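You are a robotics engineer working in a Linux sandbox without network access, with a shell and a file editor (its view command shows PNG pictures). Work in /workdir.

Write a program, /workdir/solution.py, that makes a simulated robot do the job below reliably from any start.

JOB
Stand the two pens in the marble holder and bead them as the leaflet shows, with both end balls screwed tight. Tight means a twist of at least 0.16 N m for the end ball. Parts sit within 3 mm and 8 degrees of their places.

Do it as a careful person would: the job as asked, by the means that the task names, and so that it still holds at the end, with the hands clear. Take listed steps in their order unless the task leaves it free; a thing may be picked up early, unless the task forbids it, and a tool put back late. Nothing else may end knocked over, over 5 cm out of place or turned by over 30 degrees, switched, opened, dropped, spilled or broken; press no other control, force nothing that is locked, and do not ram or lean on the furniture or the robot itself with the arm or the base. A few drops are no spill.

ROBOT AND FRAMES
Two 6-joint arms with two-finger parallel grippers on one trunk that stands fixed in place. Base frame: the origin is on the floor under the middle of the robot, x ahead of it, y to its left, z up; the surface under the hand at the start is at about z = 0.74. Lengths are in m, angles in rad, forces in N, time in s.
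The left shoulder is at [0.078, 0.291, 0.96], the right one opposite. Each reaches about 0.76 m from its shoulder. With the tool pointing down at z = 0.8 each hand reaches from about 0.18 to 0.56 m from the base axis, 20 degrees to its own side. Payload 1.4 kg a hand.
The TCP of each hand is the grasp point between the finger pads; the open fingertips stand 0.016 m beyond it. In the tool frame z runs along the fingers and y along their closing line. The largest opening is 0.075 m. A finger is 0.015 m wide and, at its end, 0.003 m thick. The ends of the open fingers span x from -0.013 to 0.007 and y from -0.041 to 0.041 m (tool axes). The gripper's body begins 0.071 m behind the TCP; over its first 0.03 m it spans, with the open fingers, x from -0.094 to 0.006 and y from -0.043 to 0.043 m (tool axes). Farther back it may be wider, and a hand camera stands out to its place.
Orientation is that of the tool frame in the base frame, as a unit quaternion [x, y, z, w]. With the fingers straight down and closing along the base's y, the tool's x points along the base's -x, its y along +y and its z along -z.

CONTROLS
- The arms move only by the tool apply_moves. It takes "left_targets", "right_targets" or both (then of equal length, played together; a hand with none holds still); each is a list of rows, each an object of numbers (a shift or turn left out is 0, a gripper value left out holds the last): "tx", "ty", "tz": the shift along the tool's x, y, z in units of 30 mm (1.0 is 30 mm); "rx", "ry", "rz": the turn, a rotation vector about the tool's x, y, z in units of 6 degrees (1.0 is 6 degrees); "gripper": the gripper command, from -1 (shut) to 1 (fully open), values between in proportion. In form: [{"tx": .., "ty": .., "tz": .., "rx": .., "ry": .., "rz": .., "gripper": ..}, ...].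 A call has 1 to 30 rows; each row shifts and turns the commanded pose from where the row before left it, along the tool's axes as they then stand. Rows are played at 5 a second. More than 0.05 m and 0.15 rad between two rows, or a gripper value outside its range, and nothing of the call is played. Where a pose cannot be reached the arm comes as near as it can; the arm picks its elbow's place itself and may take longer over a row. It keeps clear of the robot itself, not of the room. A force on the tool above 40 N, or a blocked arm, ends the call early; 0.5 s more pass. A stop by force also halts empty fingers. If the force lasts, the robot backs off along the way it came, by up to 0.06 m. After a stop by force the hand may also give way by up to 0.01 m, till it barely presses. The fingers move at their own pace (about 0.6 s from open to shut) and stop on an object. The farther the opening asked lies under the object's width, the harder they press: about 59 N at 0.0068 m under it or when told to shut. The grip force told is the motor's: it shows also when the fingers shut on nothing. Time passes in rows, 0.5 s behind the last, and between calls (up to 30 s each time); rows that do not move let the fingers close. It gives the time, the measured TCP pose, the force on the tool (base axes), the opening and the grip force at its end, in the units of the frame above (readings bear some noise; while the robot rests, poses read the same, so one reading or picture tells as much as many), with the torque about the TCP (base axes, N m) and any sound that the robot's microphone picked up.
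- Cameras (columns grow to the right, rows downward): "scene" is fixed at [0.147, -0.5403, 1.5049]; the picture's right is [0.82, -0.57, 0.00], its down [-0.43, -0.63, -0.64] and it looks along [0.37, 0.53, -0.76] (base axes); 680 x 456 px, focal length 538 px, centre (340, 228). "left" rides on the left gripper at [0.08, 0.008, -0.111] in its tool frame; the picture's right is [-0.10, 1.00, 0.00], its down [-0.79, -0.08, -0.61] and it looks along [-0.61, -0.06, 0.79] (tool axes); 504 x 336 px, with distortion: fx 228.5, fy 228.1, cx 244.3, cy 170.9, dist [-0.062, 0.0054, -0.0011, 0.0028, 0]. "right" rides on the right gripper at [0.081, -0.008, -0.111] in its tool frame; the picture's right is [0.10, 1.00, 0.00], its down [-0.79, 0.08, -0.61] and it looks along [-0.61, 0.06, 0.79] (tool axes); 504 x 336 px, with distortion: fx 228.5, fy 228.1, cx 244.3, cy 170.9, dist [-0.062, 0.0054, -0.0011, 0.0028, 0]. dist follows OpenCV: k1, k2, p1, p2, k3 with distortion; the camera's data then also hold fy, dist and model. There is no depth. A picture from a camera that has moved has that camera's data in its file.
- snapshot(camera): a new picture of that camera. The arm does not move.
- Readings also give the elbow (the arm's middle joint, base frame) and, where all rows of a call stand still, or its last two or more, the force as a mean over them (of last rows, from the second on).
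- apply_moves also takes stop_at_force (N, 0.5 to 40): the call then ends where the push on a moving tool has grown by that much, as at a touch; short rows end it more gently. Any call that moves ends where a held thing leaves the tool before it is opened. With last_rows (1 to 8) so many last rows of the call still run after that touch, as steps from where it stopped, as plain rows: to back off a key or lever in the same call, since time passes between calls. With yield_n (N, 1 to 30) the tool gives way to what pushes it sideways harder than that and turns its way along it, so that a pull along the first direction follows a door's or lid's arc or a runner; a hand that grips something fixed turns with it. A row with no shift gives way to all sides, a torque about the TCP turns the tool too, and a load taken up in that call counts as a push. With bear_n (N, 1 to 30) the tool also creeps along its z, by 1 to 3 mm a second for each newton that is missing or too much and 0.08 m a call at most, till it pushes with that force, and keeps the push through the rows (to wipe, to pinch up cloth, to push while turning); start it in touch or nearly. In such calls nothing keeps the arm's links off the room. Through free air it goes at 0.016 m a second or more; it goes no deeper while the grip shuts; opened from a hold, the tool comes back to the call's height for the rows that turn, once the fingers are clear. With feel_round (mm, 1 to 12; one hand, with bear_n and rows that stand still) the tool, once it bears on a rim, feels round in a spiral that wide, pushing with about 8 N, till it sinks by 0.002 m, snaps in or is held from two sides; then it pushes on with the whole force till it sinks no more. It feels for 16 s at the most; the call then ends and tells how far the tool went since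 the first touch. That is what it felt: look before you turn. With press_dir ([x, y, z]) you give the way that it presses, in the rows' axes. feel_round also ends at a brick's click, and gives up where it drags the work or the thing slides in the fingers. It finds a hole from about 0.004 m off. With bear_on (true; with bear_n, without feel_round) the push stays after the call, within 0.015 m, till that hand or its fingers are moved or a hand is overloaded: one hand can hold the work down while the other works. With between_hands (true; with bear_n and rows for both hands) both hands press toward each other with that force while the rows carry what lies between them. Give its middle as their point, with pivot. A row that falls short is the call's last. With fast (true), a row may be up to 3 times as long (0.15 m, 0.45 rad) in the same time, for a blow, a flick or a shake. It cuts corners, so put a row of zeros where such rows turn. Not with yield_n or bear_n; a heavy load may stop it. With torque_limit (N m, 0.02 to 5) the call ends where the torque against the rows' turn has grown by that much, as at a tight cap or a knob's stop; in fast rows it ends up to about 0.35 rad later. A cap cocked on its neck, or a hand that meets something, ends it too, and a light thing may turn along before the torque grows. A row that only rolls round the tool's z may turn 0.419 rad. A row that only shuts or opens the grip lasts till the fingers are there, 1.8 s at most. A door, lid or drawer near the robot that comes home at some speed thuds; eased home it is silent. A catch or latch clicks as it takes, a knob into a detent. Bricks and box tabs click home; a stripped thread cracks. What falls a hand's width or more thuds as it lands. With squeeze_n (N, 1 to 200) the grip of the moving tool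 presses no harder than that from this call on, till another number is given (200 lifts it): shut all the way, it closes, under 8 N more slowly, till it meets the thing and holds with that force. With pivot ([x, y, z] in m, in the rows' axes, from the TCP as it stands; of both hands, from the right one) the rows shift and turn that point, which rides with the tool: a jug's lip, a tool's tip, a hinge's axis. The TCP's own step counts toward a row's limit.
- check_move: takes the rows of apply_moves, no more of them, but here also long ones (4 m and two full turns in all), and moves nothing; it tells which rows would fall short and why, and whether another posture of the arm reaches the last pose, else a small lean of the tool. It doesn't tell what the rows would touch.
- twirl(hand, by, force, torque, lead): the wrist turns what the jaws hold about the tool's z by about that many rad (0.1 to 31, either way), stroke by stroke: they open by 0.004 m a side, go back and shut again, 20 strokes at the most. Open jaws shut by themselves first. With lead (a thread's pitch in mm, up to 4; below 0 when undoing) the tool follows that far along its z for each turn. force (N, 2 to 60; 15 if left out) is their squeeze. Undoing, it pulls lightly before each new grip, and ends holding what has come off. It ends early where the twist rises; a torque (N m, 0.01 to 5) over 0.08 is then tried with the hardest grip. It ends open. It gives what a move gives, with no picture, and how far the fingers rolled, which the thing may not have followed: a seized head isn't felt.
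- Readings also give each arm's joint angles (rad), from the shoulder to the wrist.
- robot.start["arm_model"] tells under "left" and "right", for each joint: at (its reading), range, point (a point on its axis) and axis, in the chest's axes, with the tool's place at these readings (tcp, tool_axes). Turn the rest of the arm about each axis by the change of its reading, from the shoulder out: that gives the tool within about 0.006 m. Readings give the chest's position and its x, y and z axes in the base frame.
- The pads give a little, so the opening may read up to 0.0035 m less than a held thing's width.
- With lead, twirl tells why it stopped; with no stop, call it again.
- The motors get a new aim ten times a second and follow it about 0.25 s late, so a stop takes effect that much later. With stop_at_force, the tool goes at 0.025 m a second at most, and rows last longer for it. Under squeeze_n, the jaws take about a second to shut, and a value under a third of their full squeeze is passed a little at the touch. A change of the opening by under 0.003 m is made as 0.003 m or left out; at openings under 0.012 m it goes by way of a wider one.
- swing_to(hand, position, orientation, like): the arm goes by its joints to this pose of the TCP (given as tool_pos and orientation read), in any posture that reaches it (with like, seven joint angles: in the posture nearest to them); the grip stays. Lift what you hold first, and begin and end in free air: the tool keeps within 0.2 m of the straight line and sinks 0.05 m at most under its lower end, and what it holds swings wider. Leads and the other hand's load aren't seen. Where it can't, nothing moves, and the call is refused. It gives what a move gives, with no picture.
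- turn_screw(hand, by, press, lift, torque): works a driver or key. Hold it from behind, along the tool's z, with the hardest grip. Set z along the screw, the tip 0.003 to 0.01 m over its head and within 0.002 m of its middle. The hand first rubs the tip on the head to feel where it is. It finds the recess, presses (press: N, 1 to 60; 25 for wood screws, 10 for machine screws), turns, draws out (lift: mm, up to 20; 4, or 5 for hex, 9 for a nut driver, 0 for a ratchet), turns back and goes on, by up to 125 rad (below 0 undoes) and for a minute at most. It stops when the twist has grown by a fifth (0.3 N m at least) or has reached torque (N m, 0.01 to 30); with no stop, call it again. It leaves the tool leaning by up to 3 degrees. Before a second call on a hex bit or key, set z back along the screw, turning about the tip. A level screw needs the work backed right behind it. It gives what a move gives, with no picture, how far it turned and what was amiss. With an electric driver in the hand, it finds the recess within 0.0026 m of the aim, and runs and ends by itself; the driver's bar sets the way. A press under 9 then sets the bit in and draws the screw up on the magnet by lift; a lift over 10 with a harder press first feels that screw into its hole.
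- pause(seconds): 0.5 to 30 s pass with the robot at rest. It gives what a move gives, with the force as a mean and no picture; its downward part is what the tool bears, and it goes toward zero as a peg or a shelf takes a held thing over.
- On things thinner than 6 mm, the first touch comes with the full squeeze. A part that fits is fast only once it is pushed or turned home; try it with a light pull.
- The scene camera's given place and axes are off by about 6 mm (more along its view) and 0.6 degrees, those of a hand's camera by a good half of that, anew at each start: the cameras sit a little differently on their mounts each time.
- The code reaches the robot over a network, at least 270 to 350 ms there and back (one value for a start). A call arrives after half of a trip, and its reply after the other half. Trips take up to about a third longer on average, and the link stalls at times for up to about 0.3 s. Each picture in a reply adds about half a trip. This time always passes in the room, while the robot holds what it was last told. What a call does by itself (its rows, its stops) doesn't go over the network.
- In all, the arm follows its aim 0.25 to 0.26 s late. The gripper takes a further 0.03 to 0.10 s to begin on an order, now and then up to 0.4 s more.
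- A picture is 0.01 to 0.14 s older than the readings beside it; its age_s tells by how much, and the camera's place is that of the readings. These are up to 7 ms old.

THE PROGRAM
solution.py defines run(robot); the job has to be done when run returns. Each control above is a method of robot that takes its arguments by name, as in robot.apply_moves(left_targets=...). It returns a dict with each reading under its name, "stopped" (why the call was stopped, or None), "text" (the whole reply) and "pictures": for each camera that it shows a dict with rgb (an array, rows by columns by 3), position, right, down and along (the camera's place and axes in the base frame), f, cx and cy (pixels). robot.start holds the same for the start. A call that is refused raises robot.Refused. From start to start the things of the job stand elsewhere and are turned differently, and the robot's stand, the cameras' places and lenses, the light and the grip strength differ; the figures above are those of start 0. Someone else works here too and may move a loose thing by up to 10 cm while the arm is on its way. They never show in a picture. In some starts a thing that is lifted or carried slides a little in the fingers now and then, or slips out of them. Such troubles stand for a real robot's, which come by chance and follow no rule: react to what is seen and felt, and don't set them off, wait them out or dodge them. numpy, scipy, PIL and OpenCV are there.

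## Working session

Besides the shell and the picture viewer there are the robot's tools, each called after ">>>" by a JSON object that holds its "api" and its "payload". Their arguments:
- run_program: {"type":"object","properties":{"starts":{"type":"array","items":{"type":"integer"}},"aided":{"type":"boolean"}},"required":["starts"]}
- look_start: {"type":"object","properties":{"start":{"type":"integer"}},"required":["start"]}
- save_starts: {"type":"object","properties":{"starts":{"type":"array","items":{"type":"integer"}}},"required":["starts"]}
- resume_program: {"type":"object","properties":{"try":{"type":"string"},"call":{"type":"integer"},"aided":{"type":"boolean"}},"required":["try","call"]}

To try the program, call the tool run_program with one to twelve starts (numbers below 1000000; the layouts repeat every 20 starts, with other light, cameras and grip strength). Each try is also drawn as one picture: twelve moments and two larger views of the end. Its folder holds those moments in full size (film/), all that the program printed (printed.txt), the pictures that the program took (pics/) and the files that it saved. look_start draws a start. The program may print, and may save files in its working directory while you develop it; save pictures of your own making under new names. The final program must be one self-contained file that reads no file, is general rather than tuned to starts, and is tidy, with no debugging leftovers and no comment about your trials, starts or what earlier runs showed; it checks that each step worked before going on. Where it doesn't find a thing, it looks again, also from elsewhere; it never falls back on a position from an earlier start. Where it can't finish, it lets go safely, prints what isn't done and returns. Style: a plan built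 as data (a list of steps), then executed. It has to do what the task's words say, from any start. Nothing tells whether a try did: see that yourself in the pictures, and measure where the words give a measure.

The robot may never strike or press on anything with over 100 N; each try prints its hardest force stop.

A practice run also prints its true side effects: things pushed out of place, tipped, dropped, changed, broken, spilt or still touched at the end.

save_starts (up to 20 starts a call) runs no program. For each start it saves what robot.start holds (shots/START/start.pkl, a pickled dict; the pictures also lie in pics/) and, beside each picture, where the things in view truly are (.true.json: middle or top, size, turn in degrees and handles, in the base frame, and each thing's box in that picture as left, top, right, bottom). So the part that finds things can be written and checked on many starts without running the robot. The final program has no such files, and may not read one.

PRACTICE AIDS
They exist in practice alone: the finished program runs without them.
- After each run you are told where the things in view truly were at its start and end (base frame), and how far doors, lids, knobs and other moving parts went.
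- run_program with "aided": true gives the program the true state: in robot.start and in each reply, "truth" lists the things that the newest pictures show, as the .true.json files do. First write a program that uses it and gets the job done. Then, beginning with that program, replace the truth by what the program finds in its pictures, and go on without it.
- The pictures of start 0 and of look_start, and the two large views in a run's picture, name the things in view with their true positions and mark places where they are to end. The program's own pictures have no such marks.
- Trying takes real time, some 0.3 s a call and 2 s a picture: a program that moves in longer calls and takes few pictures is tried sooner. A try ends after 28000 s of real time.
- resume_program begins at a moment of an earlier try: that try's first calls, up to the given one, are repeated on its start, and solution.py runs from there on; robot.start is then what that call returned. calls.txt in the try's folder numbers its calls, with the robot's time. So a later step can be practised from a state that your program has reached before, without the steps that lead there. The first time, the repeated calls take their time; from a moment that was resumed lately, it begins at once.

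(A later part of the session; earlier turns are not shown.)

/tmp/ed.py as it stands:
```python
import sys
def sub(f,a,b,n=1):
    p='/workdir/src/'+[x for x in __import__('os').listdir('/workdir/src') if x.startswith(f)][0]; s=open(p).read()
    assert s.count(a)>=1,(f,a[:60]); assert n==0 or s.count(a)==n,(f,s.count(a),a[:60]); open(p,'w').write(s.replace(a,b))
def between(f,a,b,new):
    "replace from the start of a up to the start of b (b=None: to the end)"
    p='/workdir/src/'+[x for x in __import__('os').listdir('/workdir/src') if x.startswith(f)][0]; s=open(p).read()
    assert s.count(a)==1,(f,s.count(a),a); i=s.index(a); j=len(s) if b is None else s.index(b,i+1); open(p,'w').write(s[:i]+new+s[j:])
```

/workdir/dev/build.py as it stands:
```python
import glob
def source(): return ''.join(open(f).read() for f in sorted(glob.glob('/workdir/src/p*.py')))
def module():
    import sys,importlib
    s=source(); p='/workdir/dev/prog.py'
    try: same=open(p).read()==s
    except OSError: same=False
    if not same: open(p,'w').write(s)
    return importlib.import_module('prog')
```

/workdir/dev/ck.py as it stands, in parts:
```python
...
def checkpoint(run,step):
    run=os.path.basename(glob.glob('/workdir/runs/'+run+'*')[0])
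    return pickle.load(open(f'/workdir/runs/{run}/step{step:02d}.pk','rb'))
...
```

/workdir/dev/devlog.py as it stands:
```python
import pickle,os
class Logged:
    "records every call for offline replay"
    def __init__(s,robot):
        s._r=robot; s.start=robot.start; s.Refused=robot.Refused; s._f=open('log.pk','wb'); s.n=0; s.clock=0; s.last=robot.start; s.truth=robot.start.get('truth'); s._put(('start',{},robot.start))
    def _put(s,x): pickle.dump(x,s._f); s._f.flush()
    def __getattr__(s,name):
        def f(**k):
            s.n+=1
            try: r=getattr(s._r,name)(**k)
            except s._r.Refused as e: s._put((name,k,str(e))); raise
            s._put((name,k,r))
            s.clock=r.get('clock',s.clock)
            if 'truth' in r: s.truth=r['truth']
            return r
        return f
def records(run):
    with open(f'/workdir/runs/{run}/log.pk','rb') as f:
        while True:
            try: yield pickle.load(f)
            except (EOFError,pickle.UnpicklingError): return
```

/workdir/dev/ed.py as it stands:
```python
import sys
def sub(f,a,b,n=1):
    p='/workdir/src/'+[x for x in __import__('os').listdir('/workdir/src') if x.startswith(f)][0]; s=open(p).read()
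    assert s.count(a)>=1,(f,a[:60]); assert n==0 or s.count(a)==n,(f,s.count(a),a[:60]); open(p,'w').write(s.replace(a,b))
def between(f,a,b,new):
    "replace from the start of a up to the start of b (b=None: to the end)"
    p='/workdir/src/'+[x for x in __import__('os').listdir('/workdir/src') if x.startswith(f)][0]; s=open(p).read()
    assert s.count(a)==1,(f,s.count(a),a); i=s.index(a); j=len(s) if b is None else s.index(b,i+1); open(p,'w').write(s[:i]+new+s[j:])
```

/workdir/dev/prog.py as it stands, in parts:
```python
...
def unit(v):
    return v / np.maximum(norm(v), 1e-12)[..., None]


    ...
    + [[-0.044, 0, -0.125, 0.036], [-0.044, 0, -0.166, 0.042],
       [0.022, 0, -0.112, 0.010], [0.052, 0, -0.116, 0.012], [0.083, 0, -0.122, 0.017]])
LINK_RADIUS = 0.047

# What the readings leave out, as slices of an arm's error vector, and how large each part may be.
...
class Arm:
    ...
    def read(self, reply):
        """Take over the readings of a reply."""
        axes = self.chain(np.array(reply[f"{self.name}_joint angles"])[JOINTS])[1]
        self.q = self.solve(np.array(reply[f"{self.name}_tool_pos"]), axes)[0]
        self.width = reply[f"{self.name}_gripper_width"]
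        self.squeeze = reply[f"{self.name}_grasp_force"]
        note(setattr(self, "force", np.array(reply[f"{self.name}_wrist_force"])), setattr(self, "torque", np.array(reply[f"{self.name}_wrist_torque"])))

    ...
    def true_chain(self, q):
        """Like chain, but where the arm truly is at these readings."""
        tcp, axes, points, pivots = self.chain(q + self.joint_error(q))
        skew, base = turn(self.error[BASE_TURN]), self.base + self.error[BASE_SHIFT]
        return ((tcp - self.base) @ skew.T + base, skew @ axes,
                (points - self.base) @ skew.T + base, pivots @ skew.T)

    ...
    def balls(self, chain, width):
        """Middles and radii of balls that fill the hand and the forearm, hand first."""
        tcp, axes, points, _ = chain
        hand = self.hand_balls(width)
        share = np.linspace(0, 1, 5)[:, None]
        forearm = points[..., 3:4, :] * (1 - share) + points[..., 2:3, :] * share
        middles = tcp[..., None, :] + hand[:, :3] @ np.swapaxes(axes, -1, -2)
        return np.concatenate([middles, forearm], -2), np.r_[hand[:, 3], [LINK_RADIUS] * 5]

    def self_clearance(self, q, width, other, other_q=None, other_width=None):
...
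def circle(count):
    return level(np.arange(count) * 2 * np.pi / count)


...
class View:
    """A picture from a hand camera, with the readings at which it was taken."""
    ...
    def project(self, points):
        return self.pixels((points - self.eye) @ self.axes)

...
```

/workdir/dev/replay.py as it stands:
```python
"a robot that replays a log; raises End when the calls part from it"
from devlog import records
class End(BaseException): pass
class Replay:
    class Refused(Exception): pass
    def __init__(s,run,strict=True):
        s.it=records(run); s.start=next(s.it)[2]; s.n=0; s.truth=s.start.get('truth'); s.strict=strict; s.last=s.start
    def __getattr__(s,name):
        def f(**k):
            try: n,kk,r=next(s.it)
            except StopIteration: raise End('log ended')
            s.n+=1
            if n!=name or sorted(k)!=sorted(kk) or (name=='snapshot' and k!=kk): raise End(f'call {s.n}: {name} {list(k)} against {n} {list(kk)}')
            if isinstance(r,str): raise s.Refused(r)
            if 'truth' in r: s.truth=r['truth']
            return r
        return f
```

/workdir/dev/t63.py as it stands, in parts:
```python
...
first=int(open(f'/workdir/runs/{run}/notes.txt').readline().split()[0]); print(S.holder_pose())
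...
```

View /workdir/runs/048_start154/hand0.png

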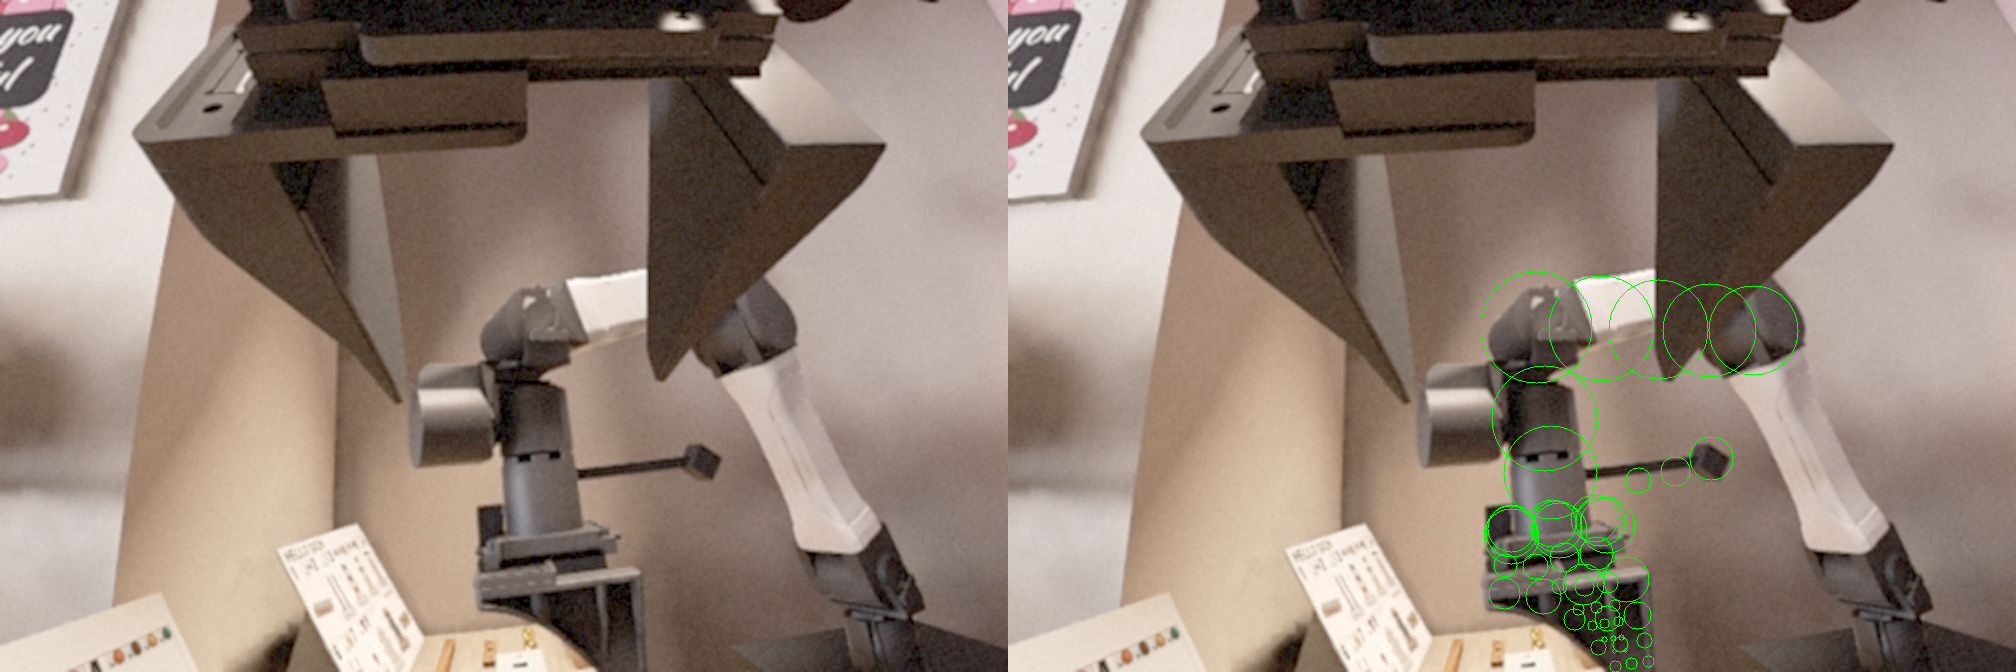

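View /workdir/runs/048_start154/hand1.png

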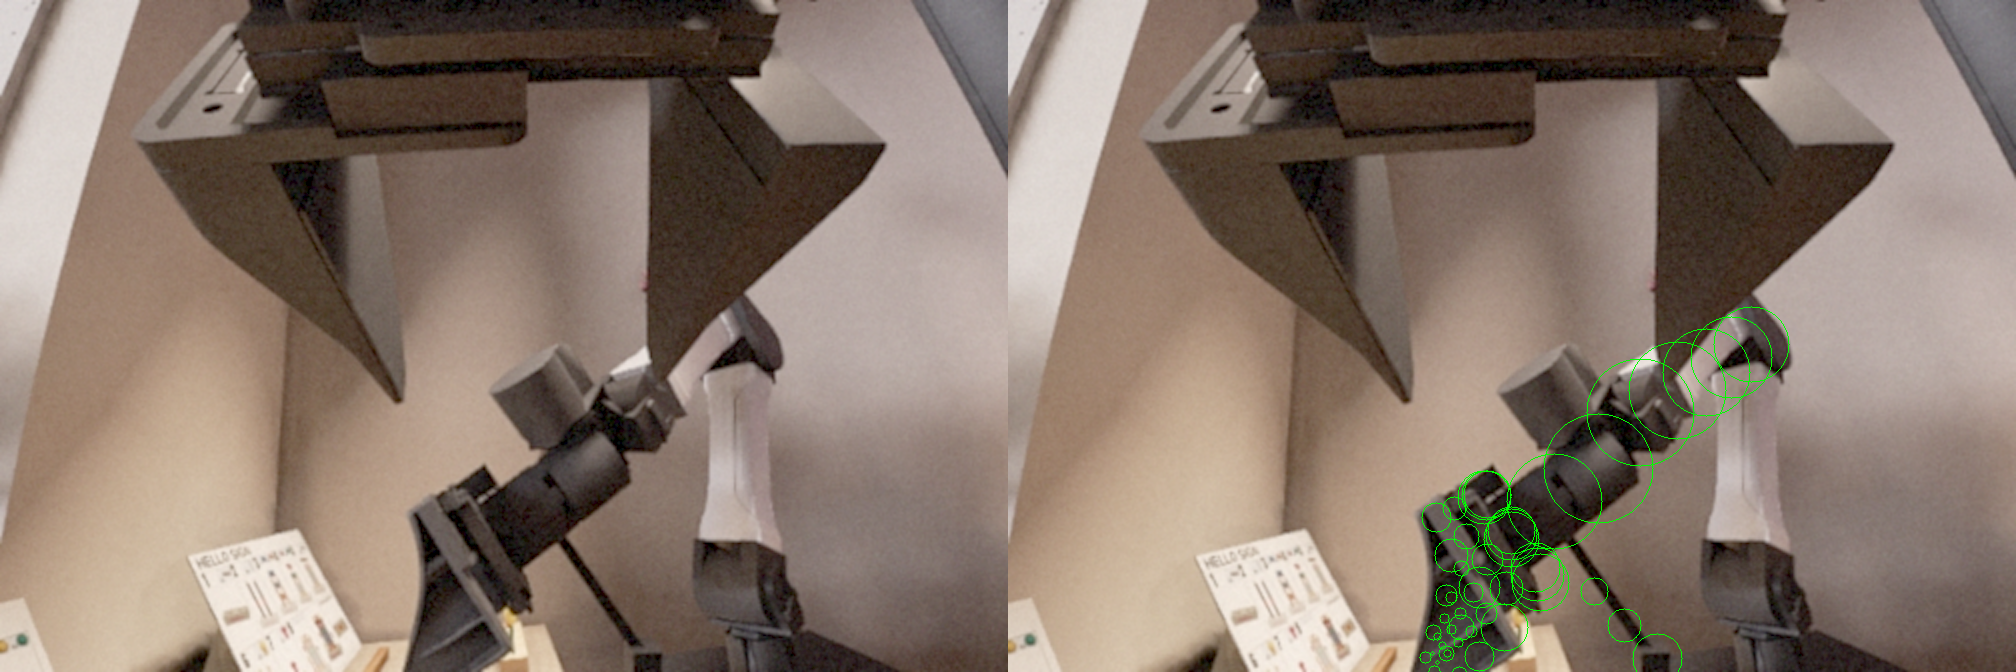

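View /workdir/runs/048_start154/hand2.png

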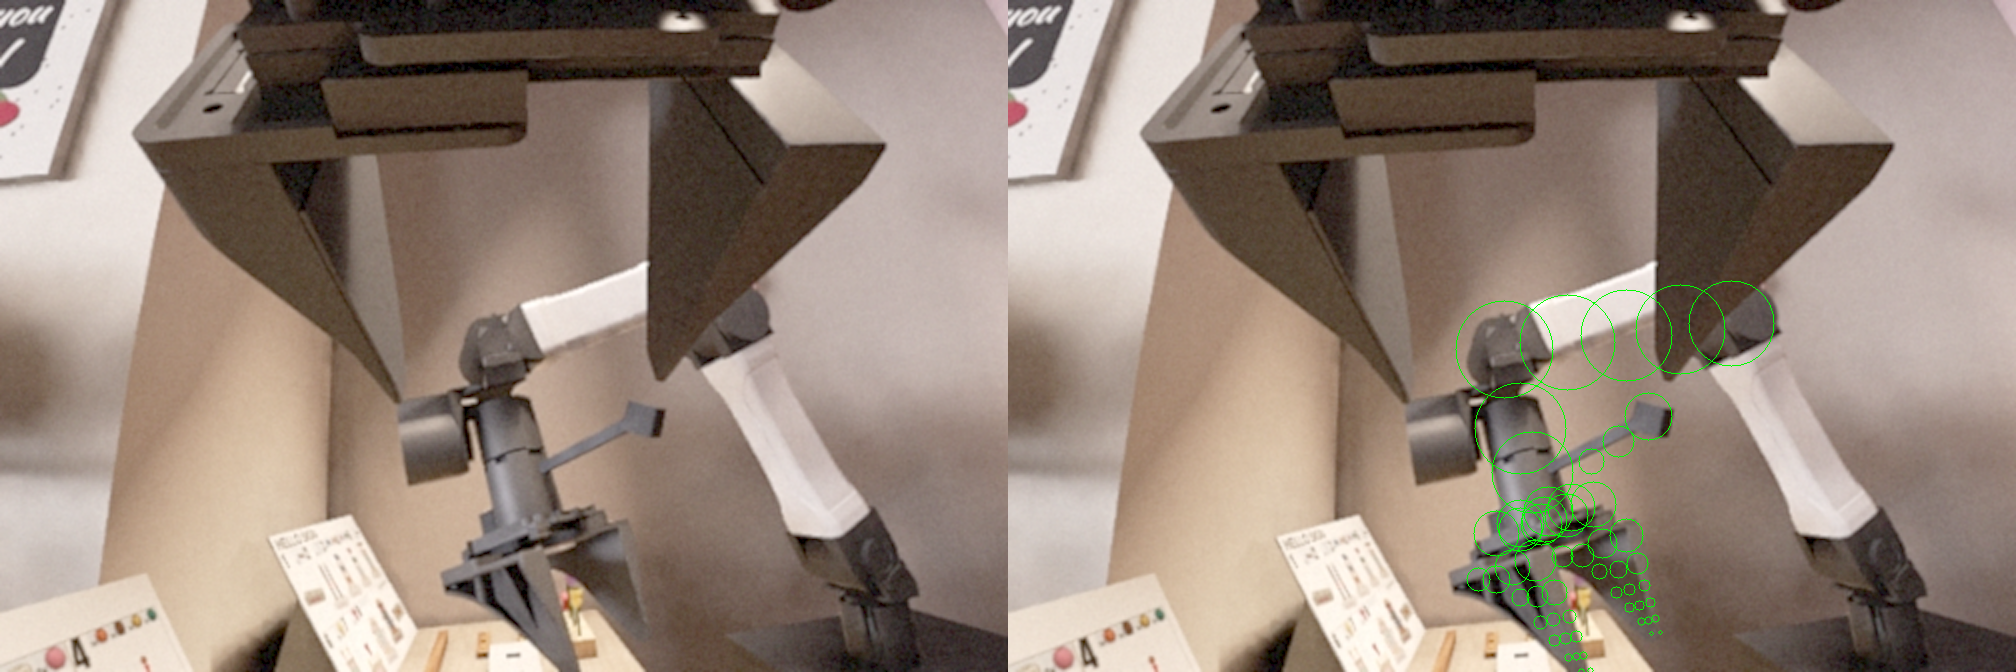

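View /workdir/runs/048_start154/hand4.png

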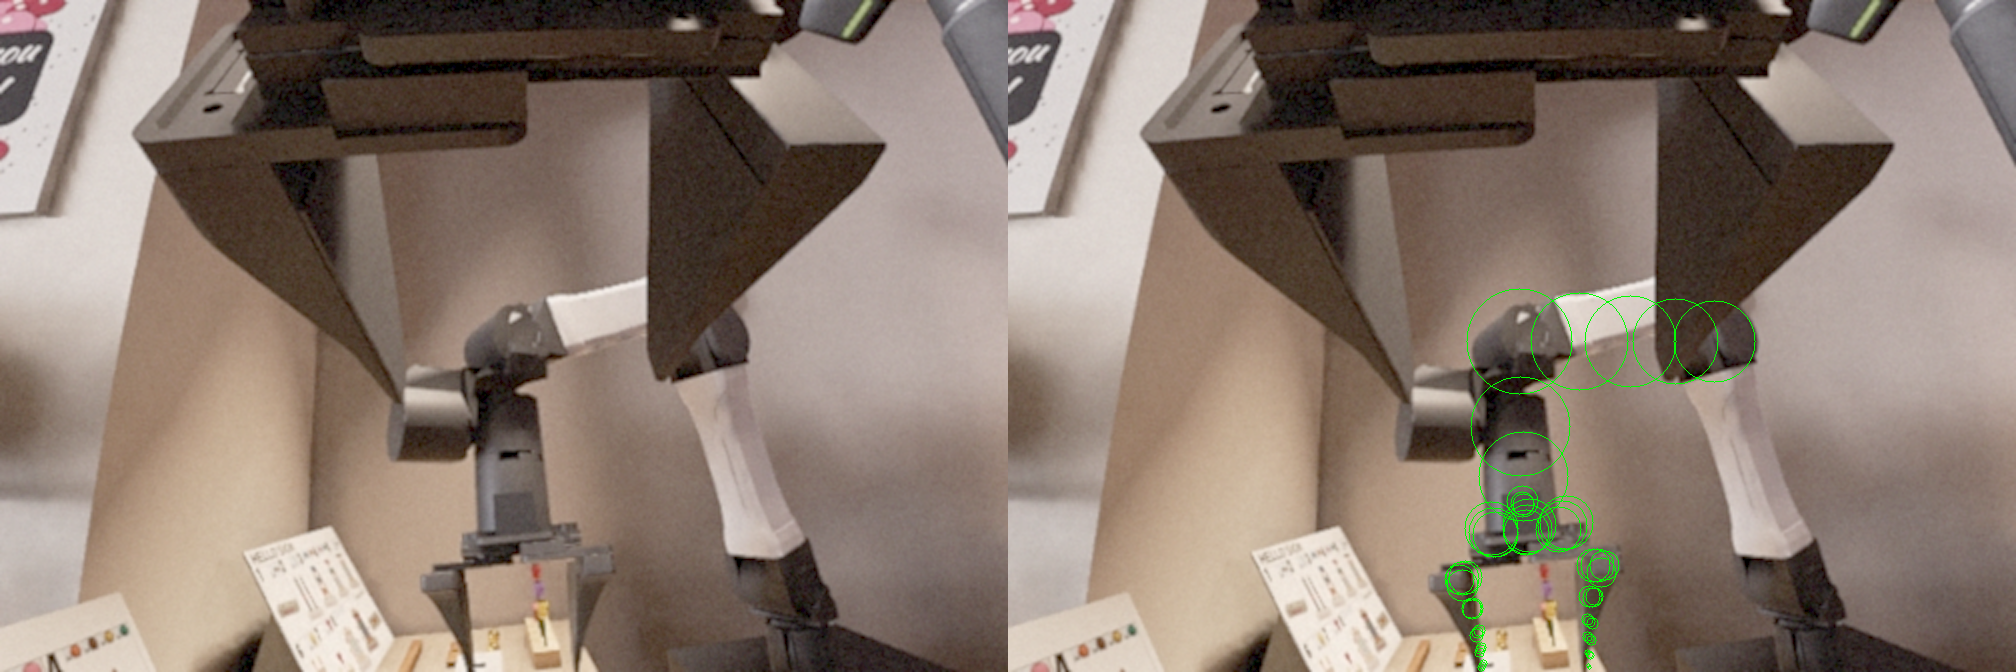

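```bash
cd /workdir; cat dev/t72.py dev/t73.py dev/t74.py; cat dev/ck.py; cat dev/shim.py
```

```text
"rows that the robot refused for meeting itself, and those it took, against my model of the hands"
from ck import *
import re
S0=next(records('045_start100'))[2]; D=[]
for d in sorted(glob.glob('/workdir/runs/04[4-9]*/log.pk')):
    run=d.split('/')[-2]
    for i,(n,k,r) in enumerate(records(run)):
        if n=='start': A=[Arm(c,dict(r,arm_model=S0['arm_model'],pictures=S0['pictures'])) for c in('left','right')]; continue
        if isinstance(r,str) or n not in('apply_moves','check_move'): continue
        a=A['right_targets' in k]; o=A[a is A[0]]; rows=k[a.name+'_targets']
        if 'gripper' not in rows[0]:
            bad={int(x) for x in re.findall(r'row (\d+)[^\n;]*?would meet the other arm',r['text'])}
            if bad and len(D)%1==0 and n=='check_move' and not globals().get('shown'): shown=1; print(r['text'][:700])
            p,R=a.chain(a.q)[:2]
            for j,row in enumerate(rows):
                v=np.array([row.get(c,0) for c in ROW_KEYS])*ROW_UNITS; p=p+R@v[:3]; R=R@turn(v[3:])
                if norm(p-o.chain(o.q)[0])<0.25: D.append((run,i,a.name,a.solve(p,R)[0],a.width,o.q.copy(),o.width,j+1 in bad,n))
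                if j+1 in bad: break
        if n=='apply_moves':
            for x in A: x.read(r)
pickle.dump((A,D),open('/workdir/tmp/meet.pk','wb')); print(len(D),sum(d[7] for d in D))
from ck import *
A,D=pickle.load(open('/workdir/tmp/meet.pk','rb')); rng=np.random.default_rng(0)
rows=[]; last=None
for d in D:
    if not d[7] and rng.random()>0.25: continue
    run,i,nm,q,w,oq,ow,bad,n=d; a=A[nm=='right']; o=A[a is A[0]]
    m,ra=a.balls(a.chain(q),w); t,rt=o.balls(o.chain(oq),ow); g=norm(m[:,None]-t)-ra[:,None]-rt
    parts=[g[:36,:36].min(),min(g[:36,36:].min(),g[36:,:36].min()),g[36:,36:].min()]
    rows.append(parts+[bad])
    if bad and (run,i//30)!=last: last=(run,i//30); print(run,i,nm,n,np.round(np.array(parts)*1e3,1),np.unravel_index(np.argmin(g),g.shape),'w',round(w*1e3),round(ow*1e3),'tcp dist',round(norm(a.chain(q)[0]-o.chain(oq)[0])*1e3))
R=np.array(rows); ok=R[R[:,3]==0]
print(np.percentile(ok[:,:3]*1e3,[0,0.1,1,5,25],axis=0).round(1))
from ck import *
from scipy.optimize import differential_evolution
A,D=pickle.load(open('/workdir/tmp/meet.pk','rb')); rng=np.random.default_rng(0)
T=[];seen=set()
for d in D:
    run,i,nm,q,w,oq,ow,bad,n=d
    key=(run,bad,tuple((q*40).round()),tuple((oq*40).round()))
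    if key in seen: continue
    seen.add(key); a=A[nm=='right']; o=A[a is A[0]]; p,R=a.chain(q)[:2]; P,Q=o.chain(oq)[:2]
    if norm(p-P)>0.2: continue
    ha,ho=a.hand_balls(w),o.hand_balls(ow)
    T.append(((p+ha[:,:3]@R.T-P)@Q,ha[:,3],ow,(P+ho[:,:3]@Q.T-p)@R,w,bad,run,i))
X=np.array([t[0] for t in T]); Y=np.array([t[3] for t in T]); rad=T[0][1]; bad=np.array([t[5] for t in T]); print(len(T),bad.sum())
near=np.minimum((norm(X-[-0.084,0,-0.056])-rad).min(1),(norm(Y-[-0.084,0,-0.056])-rad).min(1))<0.07
X,Y,bad=X[near],Y[near],bad[near]; T=[t for t,k in zip(T,near) if k]; print(len(T),bad.sum())
def gap(c): return np.min([(norm(Z-[c[0],s*c[1],c[2]])-rad).min(1) for Z in(X,Y) for s in(1,-1)],0)
def loss(c):
    g=gap(c); r=np.percentile(g[bad],90); return (g[~bad]<r).mean()
r=differential_evolution(loss,[(-0.14,0),(0,0.05),(-0.12,0.02)],seed=1,maxiter=25,popsize=10); c=r.x; g=gap(c); print(c,r.fun)
print('bad',np.percentile(g[bad]*1e3,[0,10,50,90,100]).round(1),'ok',np.percentile(g[~bad]*1e3,[0,0.1,1,5,25]).round(1))
for t,x in zip(T,g):
    if t[5] and x>np.percentile(g[bad],90): print(t[6],t[7],round(x*1e3))
from sv import *
import prog
from shim import fmt
prog.note=lambda *w:w[0] is None or print('  ',*map(fmt,w))
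def checkpoint(run,step):
    run=os.path.basename(glob.glob('/workdir/runs/'+run+'*')[0])
    return pickle.load(open(f'/workdir/runs/{run}/step{step:02d}.pk','rb'))
from replay import Replay,End
def replaying(run,step):
    "the job at a checkpoint, with a robot that replays the log from there"
    run=os.path.basename(glob.glob('/workdir/runs/'+run+'*')[0]); job,n=checkpoint(run,step)
    first=int(open(f'/workdir/runs/{run}/notes.txt').readline().split()[0]); r=Replay(run)
    for _ in range(n-first): next(r.it)
    r.n=n; job.motion.robot=r
    return job,r
def do(job,step):
    _,action,a,_=PLAN[step]
    try: action(job,*a)
    except End as e: print('END',e)
    except Trouble as e: print('TROUBLE',e)
"runs the built program with a log of all calls, its notes saved, and a checkpoint before each step"
import sys; sys.path[:0]=['/workdir/dev']
import numpy as np, time, traceback, pickle, glob
import prog
from devlog import Logged
def fmt(w):
    if isinstance(w,(float,np.floating)): return '%.3g'%w
    if isinstance(w,np.ndarray): return '['+' '.join('%.4g'%round(float(x),3 if np.abs(w).max()<1.01 else 1) for x in w.ravel())+']'
    return str(w)
def run(robot,resume=None,last=99,hook=None,cases=True):
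    r=Logged(robot); f=open('notes.txt','w'); t0=time.process_time()
    def note(*w): w[0] is None or f.write('%d %.0f '%(r.n,r.clock)+' '.join(map(fmt,w))+'\n'); f.flush()
    prog.note=note
    prog.print=lambda *a:(print(*[str(x)[:90] for x in a]),note('PRINT',*[str(x)[:110] for x in a]))
    attempt=prog.Job.attempt; plan=list(prog.PLAN); first=0
    if resume:
        first=resume[1]; job,r.n=pickle.load(open('/workdir/runs/%s/step%02d.pk'%resume,'rb')); job.motion.robot=r
        prog.Job.__new__=lambda cls,*a:job
        prog.Job.__init__=lambda *a:None
    prog.PLAN[:]=plan[first:last+1]; count=[first]
    def wrapped(s,step):
        s.tidy_up(); s.motion.robot=None; pickle.dump((s,r.n),open('step%02d.pk'%count[0],'wb')); s.motion.robot=r
        note('CHECKPOINT',count[0],'cpu %.0f'%(time.process_time()-t0)); count[0]+=1
        if hook: hook(s,count[0]-1)
        return attempt(s,step)
    prog.Job.attempt=wrapped
    snap=prog.Job.snap
    def snapped(s,arm):
        v=snap(s,arm); who=sys._getframe(1)
        while who.f_code.co_name.startswith('<'): who=who.f_back
        if cases and who.f_code.co_name not in('survey','look'):
            class P(pickle.Pickler):
                def persistent_id(p,o): return 0 if (isinstance(o,prog.View) and o is not v) or o is r else None
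            P(open('case%04d.pk'%r.n,'wb')).dump(dict(job=s,view=v,who=who.f_code.co_name,step=plan[count[0]-1].arguments,truth=r.truth))
        return v
    prog.Job.snap=snapped
    try: prog.run(r)
    except Exception: open('error.txt','w').write(traceback.format_exc()); print(traceback.format_exc()[-250:])
    note('END cpu %.0f'%(time.process_time()-t0))
```

```bash
cd /workdir; cat src/p2a_view.py | head -120; cat dev/sv.py | head -40; grep -n "balls\|other_arm\|\[-5\|:-5\|\* 5" src/*.py
```

```text
# ----------------------------------------------------------------------------------------------
# Pictures
# ----------------------------------------------------------------------------------------------

# In the tool frame, with y counted from the pad: a finger's corners, and its outline in the picture.
FINGER_CORNERS = np.array([[0.006, 0.003, 0.016], [0.006, 0, 0.016], [-0.007, 0, 0.016],
                           [0.006, 0.027, -0.052], [0.006, 0.027, -0.08], [0.006, 0, -0.08],
                           [-0.03, 0, -0.02], [-0.09, 0, -0.06]])
PALM_CORNERS = np.array([[0.006, y, z] for y in (-0.05, 0.05) for z in (-0.06, -0.11)])
FINGER_OUTLINE = np.array([[5.2, 23.6, -49.0], [5.2, 8.4, -11.3], [5.2, 3.8, 15.0], [5.2, 2.6, 16.6],
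                           [-4.5, 0, 14.5], [-15.2, 0, 0.7], [-36.2, 0, -31.3]]) / 1000

PIXEL = 1 / 228

# Log colours to redness, blueness and lightness. Lightness counts less, as shadows change it.
TO_TONE = np.array([[1, -1, 0], [0, -1, 1], [0.12, 0.16, 0.07]], np.float32)
BLACK_LEVEL, SHADE_PIVOT = np.float32(16), 850
SHADE_POWERS = np.geomspace(6, 0.6, 24)[:, None]**[0.94, 1.0, 1.06]


def climb(score, start, steps, rounds=5, first=2):
    """The best point of a vectorised score, and its value, searched on ever finer grids."""
    best, steps = np.array(start, float), np.array(steps, float)
    for reach in [first] + [2 if len(steps) < 4 else 1] * rounds:
        options = best + np.stack(grid(*[np.arange(-reach, reach + 1)] * len(steps)), -1) * steps
        values = np.concatenate([score(part) for part in np.array_split(options, len(options) // 300 + 1)])
        best, steps = options[np.argmax(values)], steps * (0.4 if len(steps) < 4 else 0.65)
    return best, values.max()


def circle(count):
    return level(np.arange(count) * 2 * np.pi / count)


def pick_pixels(image, pixels):
    """The image's values at these pixel positions; zero outside it."""
    flat = np.zeros(((pixels.size // 2048 + 1) * 1024, 2), np.float32)
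    flat[:pixels.size // 2] = pixels.reshape(-1, 2)
    values = cv2.remap(image, flat.reshape(-1, 1024, 2), None, cv2.INTER_LINEAR)
    values = values.reshape((-1,) + image.shape[2:])[:pixels.size // 2]
    return values.reshape(pixels.shape[:-1] + image.shape[2:])


class View:
    """A picture from a hand camera, with the readings at which it was taken."""

    def __init__(self, arm, other, picture):
        self.arm, self.q, self.width = arm, arm.q.copy(), arm.width
        middles, radii = other.balls(other.true_chain(other.q), other.width)
        load = np.arange(len(other.load)) + 2 * len(FINGER_BALLS) + len(PALM_BALLS)
        self.other_arm = np.delete(middles, load, 0), np.delete(radii, load)
        self.rgb = np.ascontiguousarray(picture["rgb"], np.uint8)
        self.focal = np.array([picture["f"], picture["fy"]], np.float32)
        self.middle = np.array([picture["cx"], picture["cy"]], np.float32)
        self.distortion = [float(k) for k in picture["dist"]]
        self.place()

    def place(self):
        self.eye, self.axes = self.arm.camera(self.q)

    def pixels(self, local):
        """Pixel positions of points given in the camera's own frame."""
        x, y, z = np.moveaxis(local.astype(np.float32), -1, 0)
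        behind = z < 0.3 * (np.abs(x) + np.abs(y))
        z = np.where(behind, np.float32(1), z)
        x, y = np.where(behind, np.float32(3), x / z), y / z
        k1, k2, p1, p2, k3 = self.distortion
        r2 = x * x + y * y
        scale = 1 + r2 * (k1 + r2 * (k2 + r2 * k3)) + 2 * (p1 * y + p2 * x)
        return np.stack([x * scale + p2 * r2, y * scale + p1 * r2], -1) * self.focal + self.middle

    def project(self, points):
        return self.pixels((points - self.eye) @ self.axes)

    def ray_to(self, points):
        return unit((points - self.eye) @ self.axes)

    @cached_property
    def open_area(self):
        """1 where the own hand leaves the picture free, else 0."""
        point, lens = self.arm.mount()
        area = np.ones(self.rgb.shape[:2], np.uint8)
        finger = FINGER_CORNERS + [0, self.width / 2, 0]
        for corners in (finger, finger * [1, -1, 1], PALM_CORNERS):
            outline = self.pixels((corners - point) @ lens).round().astype(np.int32)
            cv2.fillConvexPoly(area, cv2.convexHull(outline), 0)
        return cv2.erode(area, np.ones((3, 3), np.uint8), borderValue=0)

    @cached_property
    def clear_area(self):
        """Like open_area, but also without the other arm."""
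        area = self.open_area.copy()
        middles, radii = self.other_arm
        rims = middles[:, None] + 1.2 * radii[:, None, None] * (circle(8) @ self.axes.T)
        for rim in rims[(((rims - self.eye) @ self.axes)[..., 2] > 0.4 * norm(rims - self.eye)).all(-1)]:
            cv2.fillConvexPoly(area, cv2.convexHull(self.project(rim).round().astype(np.int32)), 0)
        return area

    def shows(self, points, screens=()):
        """Which points are in the picture and hidden neither by an arm nor by one of the boxes."""
        seen = np.array(pick_pixels(self.clear_area, self.project(points)) > 0)
        for box in screens:
            seen[seen.copy()] = ~box.hides(self.eye, points[seen])
        return seen

    def tones(self, blur):
        """The picture in tones, counted from that of the table."""
        return cv2.GaussianBlur(self.tone_of(self.rgb), (0, 0), blur)

    def tone_of(self, colours):
        return np.log(colours + BLACK_LEVEL) @ TO_TONE.T - self.arm.table_tone

    def shades(self, tone):
        """The tones that a thing of this tone takes on, from deep shade to glaring light."""
        colour = np.maximum(np.exp(np.linalg.solve(TO_TONE, tone + self.arm.table_tone)) - BLACK_LEVEL, 1)
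        return self.tone_of(SHADE_PIVOT * (colour / SHADE_PIVOT)**SHADE_POWERS)

    @cached_property
import sys; sys.path[:0]=['/workdir/dev']
import build; build.module()
from prog import *
from devlog import records
from mont import mont
import glob,os,pickle,time
np.set_printoptions(precision=2,suppress=True,linewidth=170)
RUNS=sorted((os.path.basename(d) for d in glob.glob('/workdir/runs/029*')+glob.glob('/workdir/runs/030*')))
NAMES=['holder','gold','pink','white','melon','white','pink','purple','teal','yellow','barrel','orange','ball','ball']
def load(run):
    V=[]; T={}
    for n,k,r in records(run):
        if n=='start': A={c:Arm(c,r) for c in('left','right')}
        if n=='apply_moves':
            for a in A.values(): a.read(r)
        if n=='snapshot': a=A[k['camera']]; p=r['pictures'][a.name]; a.note_mount(p); V.append(View(a,A['left' if a.name=='right' else 'right'],p)); V[-1].pic=p
        for t in r.get('truth',[]): T[(t['name'],*np.round(t['centre'],2))]=t
    for v in V: v.place()
    return list(A.values()),V,list(T.values())
def boot(run,frompic=False):
    A,V,T=load(run); C=Calibration(A); C.views=V
    if frompic:
        for v in V:
            p=v.pic; L=np.stack([p[k] for k in('right','down','along')],-1); m,Lm=v.arm.mount_read; ax=Rotation.from_matrix(L@Lm.T).as_matrix(); v.q=v.arm.solve(p['position']-ax@m,ax)[0]
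    for a in A:
        vs=[v for v in V if v.arm is a]; a.error[LENS_SHIFT]=a.expected_error[LENS_SHIFT]=fit_mount(vs); [v.place() for v in vs]; a.table_tone=table_tone(vs)
    e=C.bootstrap(V)
    return A,V,T,C,e
def beads(T): return [t for t in T if t['name'].endswith(('bead','ball')) and t['centre'][1]>-.42]
def align(P,X):
    "planar rigid map of estimates P onto truth X"
    R=np.eye(2); t=np.zeros(2)
    for th in(.04,.02,.008,.005):
        Q=P[:,:2]@R.T+t; D=norm(Q[:,None]-X[:,:2]); j=D.argmin(0); ok=D.min(0)<th
        if ok.sum()<3: break
        a=P[j[ok],:2]; b=X[ok,:2]; H=(a-a.mean(0)).T@(b-b.mean(0)); an=np.arctan2(H[0,1]-H[1,0],H[0,0]+H[1,1]); R=turn([0,0,an])[:2,:2]; t=b.mean(0)-R@a.mean(0)
    R3=turn([0,0,np.arctan2(R[1,0],R[0,0])]); return R3,np.r_[t,0]
def label(run,T):
    "kind names for truth things, by the order in the start's truth list"
    import json
src/p1_core.py:1:"""Stand two pens in the marble holder, bead them as the leaflet shows and screw on the end balls.
src/p1_core.py:136:# The hand as balls in the tool frame: x, z and radius for a finger; x, y, z and radius for the rest.
src/p1_core.py:301:    def hand_balls(self, width):
src/p1_core.py:307:    def balls(self, chain, width):
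src/p1_core.py:308:        """Middles and radii of balls that fill the hand and the forearm, hand first."""
src/p1_core.py:310:        hand = self.hand_balls(width)
src/p1_core.py:314:        return np.concatenate([middles, forearm], -2), np.r_[hand[:, 3], [LINK_RADIUS] * 5]
src/p1_core.py:322:        middles, radii = self.balls(chain, width)
src/p1_core.py:324:        hand, shoulder = middles[..., :-5, :], chain[2][..., 1:2, :]
src/p1_core.py:328:            room = np.minimum(room, (norm(hand - start - share * way) - radii[:-5]).min(-1) - radius)
src/p1_core.py:331:                                   (self.balls(self.true_chain(q), width)[0], other.true_chain(other_q), 0)):
src/p1_core.py:332:            theirs, their_radii = (part[first:] for part in other.balls(chain, other_width or other.width))
src/p1_core.py:342:        middles, radii = self.balls(self.true_chain(q), width)
src/p1_core.py:343:        reach = norm(self.hand_balls(0)[:, :3] - [0, 0, 0.014])
src/p1_core.py:344:        radii = radii + np.r_[np.minimum(0.04 * reach, 0.006), [0.01] * 5]
src/p2a_view.py:51:        middles, radii = other.balls(other.true_chain(other.q), other.width)
src/p2a_view.py:53:        self.other_arm = np.delete(middles, load, 0), np.delete(radii, load)
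src/p2a_view.py:95:        middles, radii = self.other_arm
src/p5_plan.py:298:        """How hard it will be to screw on both end balls with the holder at this pose."""
src/p5_plan.py:366:        q, eyes = self.viewpoints(other, target, [0.18, 0.2, 0.23, 0.27, 0.32], range(0, 81, 10), [3, 12], [-5, 5])
src/p5_plan.py:376:            middles, radii = arm.balls(arm.true_chain(working.mean(0)), arm.width)
src/p7_hands.py:23:        """Note what a hand holds now, as balls in its tool frame."""
src/p8_job.py:26:        """Leave the holder where it is, unless the hands could not screw the balls on there."""
src/p8_job.py:208:            print("Both pens stand beaded in the holder, with their end balls tight.")
```

```bash
cd /workdir/dev; cat > t77.py <<'E'
"overlay a candidate wrist motor on the probe pictures"
from ck import *
job,n=checkpoint('048',1); L,R=job.arms; out=[]
a0,a1,rad,along=map(float,sys.argv[1:5])
for nme,k,r in records('048_start154'):
    if nme=='apply_moves':
        for a in job.arms: a.read(r)
    if nme=='snapshot':
        v=View(L,R,r['pictures']['left']); S=4
        im=cv2.resize(v.rgb[...,::-1],None,fx=S,fy=S,interpolation=cv2.INTER_CUBIC); im=(255*(im/255.)**0.55).astype(np.uint8)
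        tcp,axes,pts,piv=R.true_chain(R.q); hinge=piv[4]*R.side; link=unit(pts[4]-pts[3]); side=np.cross(hinge,link)
        for d in (a0,a1):
            ring=pts[4]-d*hinge+along*link+rad*(circle(40)[:,:1]*link+circle(40)[:,1:2]*side)
            cv2.polylines(im,[((v.project(ring)+0.5)*S).astype(np.int32)],True,(0,255,0),1)
        for p in (pts[4],pts[3]): cv2.circle(im,tuple(((v.project(p)+0.5)*S).astype(int).tolist()),4,(0,0,255),-1)
        c=((v.project(pts[4]-0.03*hinge)+0.5)*S).astype(int); x0,y0=max(c[0]-250,0),max(c[1]-280,0)
        out.append(im[y0:y0+500,x0:x0+500][::-1,::-1])
out.append(np.zeros_like(out[0])); cv2.imwrite('/workdir/tmp/a.png',np.vstack([np.hstack(out[:3]),np.hstack(out[3:6])]))
E
python3 t77.py 0.036 0.09 0.031 0
```

```text
(no output)
```

View /workdir/tmp/a.png

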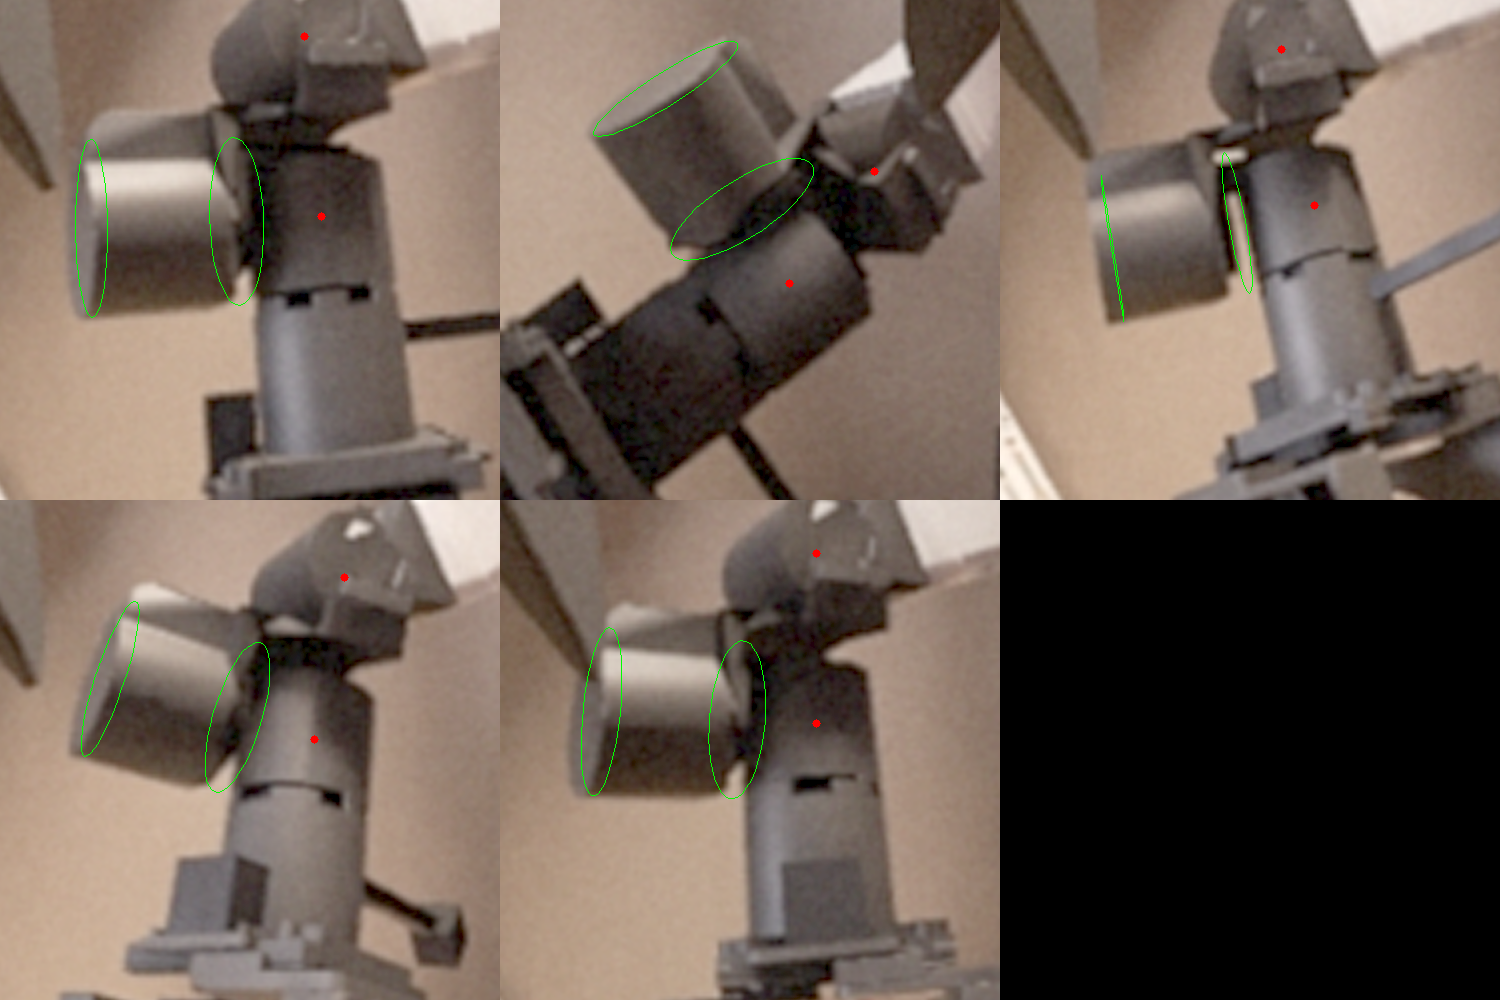

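```bash
cd /workdir/dev; python3 - <<'E'
from ed import *
sub('p1',"""       [0.022, 0, -0.112, 0.010], [0.052, 0, -0.116, 0.012], [0.083, 0, -0.122, 0.017]])
LINK_RADIUS = 0.047
""","""       [0.01, 0, -0.122, 0.011], [0.032, 0, -0.122, 0.011], [0.054, 0, -0.122, 0.011],
       [0.083, 0, -0.122, 0.018]])
MOTOR_OUT, MOTOR_RADIUS, LINK_RADIUS = 0.068, 0.042, 0.047
""")
sub('p1','''        """Middles and radii of balls that fill the hand and the forearm, hand first."""
        tcp, axes, points, _ = chain
''','''        """Middles and radii of balls that fill the hand, the wrist's motor and the forearm."""
        tcp, axes, points, pivots = chain
''')
sub('p1',"""        middles = tcp[..., None, :] + hand[:, :3] @ np.swapaxes(axes, -1, -2)
        return np.concatenate([middles, forearm], -2), np.r_[hand[:, 3], [LINK_RADIUS] * 5]
""","""        motor = points[..., 4:5, :] - MOTOR_OUT * self.side * pivots[..., 4:5, :]
        middles = tcp[..., None, :] + hand[:, :3] @ np.swapaxes(axes, -1, -2)
        return np.concatenate([middles, motor, forearm], -2), np.r_[hand[:, 3], MOTOR_RADIUS, [LINK_RADIUS] * 5]
""")
sub('p1',"np.r_[np.minimum(0.04 * reach, 0.006), [0.01] * 5]","np.r_[np.minimum(0.04 * reach, 0.006), 0.006, [0.01] * 5]")
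E
python3 t72.py | tail -1; python3 t73.py; cat t63.py
```

```text
57807 122
045_start111 978 right apply_moves [ 35.2  51.2 -15.7] (np.int64(50), np.int64(51)) w 27 10 tcp dist 139
045_start111 1003 right apply_moves [30.8 48.   5.4] (np.int64(50), np.int64(51)) w 27 10 tcp dist 134
046_start123 1133 right check_move [  3.7  19.1 -30.7] (np.int64(50), np.int64(51)) w 27 10 tcp dist 92
046_start127 588 right check_move [ 14.4  30.1 -31.9] (np.int64(50), np.int64(51)) w 27 10 tcp dist 110
046_start127 649 right apply_moves [ 24.4  39.1 -19.9] (np.int64(50), np.int64(51)) w 13 10 tcp dist 120
046_start137 767 right check_move [  9.8  24.7 -28.2] (np.int64(50), np.int64(51)) w 27 10 tcp dist 115
046_start137 849 right apply_moves [ 16.6  28.7 -21.7] (np.int64(50), np.int64(51)) w 14 10 tcp dist 122
046_start137 1048 right check_move [ 13.7  31.  -19.4] (np.int64(50), np.int64(51)) w 27 10 tcp dist 112
046_start137 1050 right check_move [ 13.9  31.1 -19.5] (np.int64(50), np.int64(51)) w 27 10 tcp dist 112
047_start141 804 left check_move [ 15.1  32.3 -21.4] (np.int64(50), np.int64(51)) w 27 10 tcp dist 105
047_start141 810 left check_move [ 15.2  32.4 -22. ] (np.int64(50), np.int64(51)) w 27 10 tcp dist 105
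047_start141 1047 right check_move [ 19.1  35.2 -22.5] (np.int64(50), np.int64(51)) w 27 10 tcp dist 85
047_start141 1050 right check_move [ 19.8  35.7 -26.5] (np.int64(50), np.int64(51)) w 27 10 tcp dist 85
047_start142 626 left check_move [ 15.1  32.2 -37.4] (np.int64(50), np.int64(51)) w 27 10 tcp dist 80
047_start142 977 right check_move [ 19.1  28.7 -34.8] (np.int64(50), np.int64(51)) w 27 10 tcp dist 103
047_start149 880 left check_move [ 11.4  28.9 -11.7] (np.int64(50), np.int64(51)) w 27 10 tcp dist 103
047_start150 1048 right check_move [ 13.1  32.4 -25.2] (np.int64(50), np.int64(51)) w 27 10 tcp dist 90
047_start150 1050 right check_move [ 12.   31.3 -20. ] (np.int64(50), np.int64(51)) w 27 10 tcp dist 90
047_start152 539 right check_move [ 10.9  29.5 -12.6] (np.int64(50), np.int64(51)) w 27 10 tcp dist 107
047_start152 540 right check_move [ 11.1  29.8 -13.7] (np.int64(50), np.int64(51)) w 27 10 tcp dist 107
047_start152 624 right apply_moves [ 14.9  33.7 -12.9] (np.int64(50), np.int64(51)) w 14 10 tcp dist 112
047_start152 706 right check_move [15.  35.2 -7.8] (np.int64(50), np.int64(51)) w 27 10 tcp dist 102
047_start152 720 right check_move [15.  35.2 -7.8] (np.int64(50), np.int64(51)) w 27 10 tcp dist 102
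047_start153 872 right apply_moves [31.3 38.4 -8.3] (np.int64(51), np.int64(50)) w 24 27 tcp dist 115
047_start154 774 left check_move [ 11.8  26.8 -33. ] (np.int64(50), np.int64(51)) w 27 10 tcp dist 110
047_start154 780 left check_move [ 10.9  26.2 -25.5] (np.int64(50), np.int64(51)) w 27 10 tcp dist 110
047_start155 287 left apply_moves [15.4 -2.7  1.1] (np.int64(51), np.int64(35)) w 18 75 tcp dist 90
[[-10.6  -4.  -25.3]
 [ -6.6   0.2 -18. ]
 [ -1.6   7.3  -7.2]
 [  3.4  14.6   9.6]
 [  9.8  25.2  33.4]]
"t63.py run step call: distance of the arm's balls to the holder and pens along the commanded path of a call"
from ck import *
run,step,call=sys.argv[1],int(sys.argv[2]),int(sys.argv[3])
job,n=checkpoint(run,step); run=os.path.basename(glob.glob('/workdir/runs/'+run+'*')[0]); S=job.scene
first=int(open(f'/workdir/runs/{run}/notes.txt').readline().split()[0]); print(S.holder_pose())
for i,(nm,k,r) in enumerate(records(run)):
    if i+first==call:
        arm=job.arms['right_targets' in k]; p,R=arm.chain(arm.q)[:2]; q=arm.q
        for row in k[arm.name+'_targets']:
            v=np.array([row.get(c,0) for c in ROW_KEYS])*ROW_UNITS
            ch=arm.true_chain(q); m,rad=arm.balls(ch,arm.width)
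            d=[np.min([b.distance(m)-rad for b in B],0) for B in [[S.holder]]+[pen.boxes() for pen in S.pens.values()]]
            print((ch[0]*1e3).round(),q.round(2),[(int(x.argmin()),round(x.min()*1e3)) for x in d],(ch[2][3]*1e3).round())
            p=p+R@v[:3]; R=R@turn(v[3:]); q=arm.solve(p,R)[0]
        break
    if not isinstance(r,str) and nm not in('snapshot','check_move'):
        for a in job.arms: a.read(r)
```

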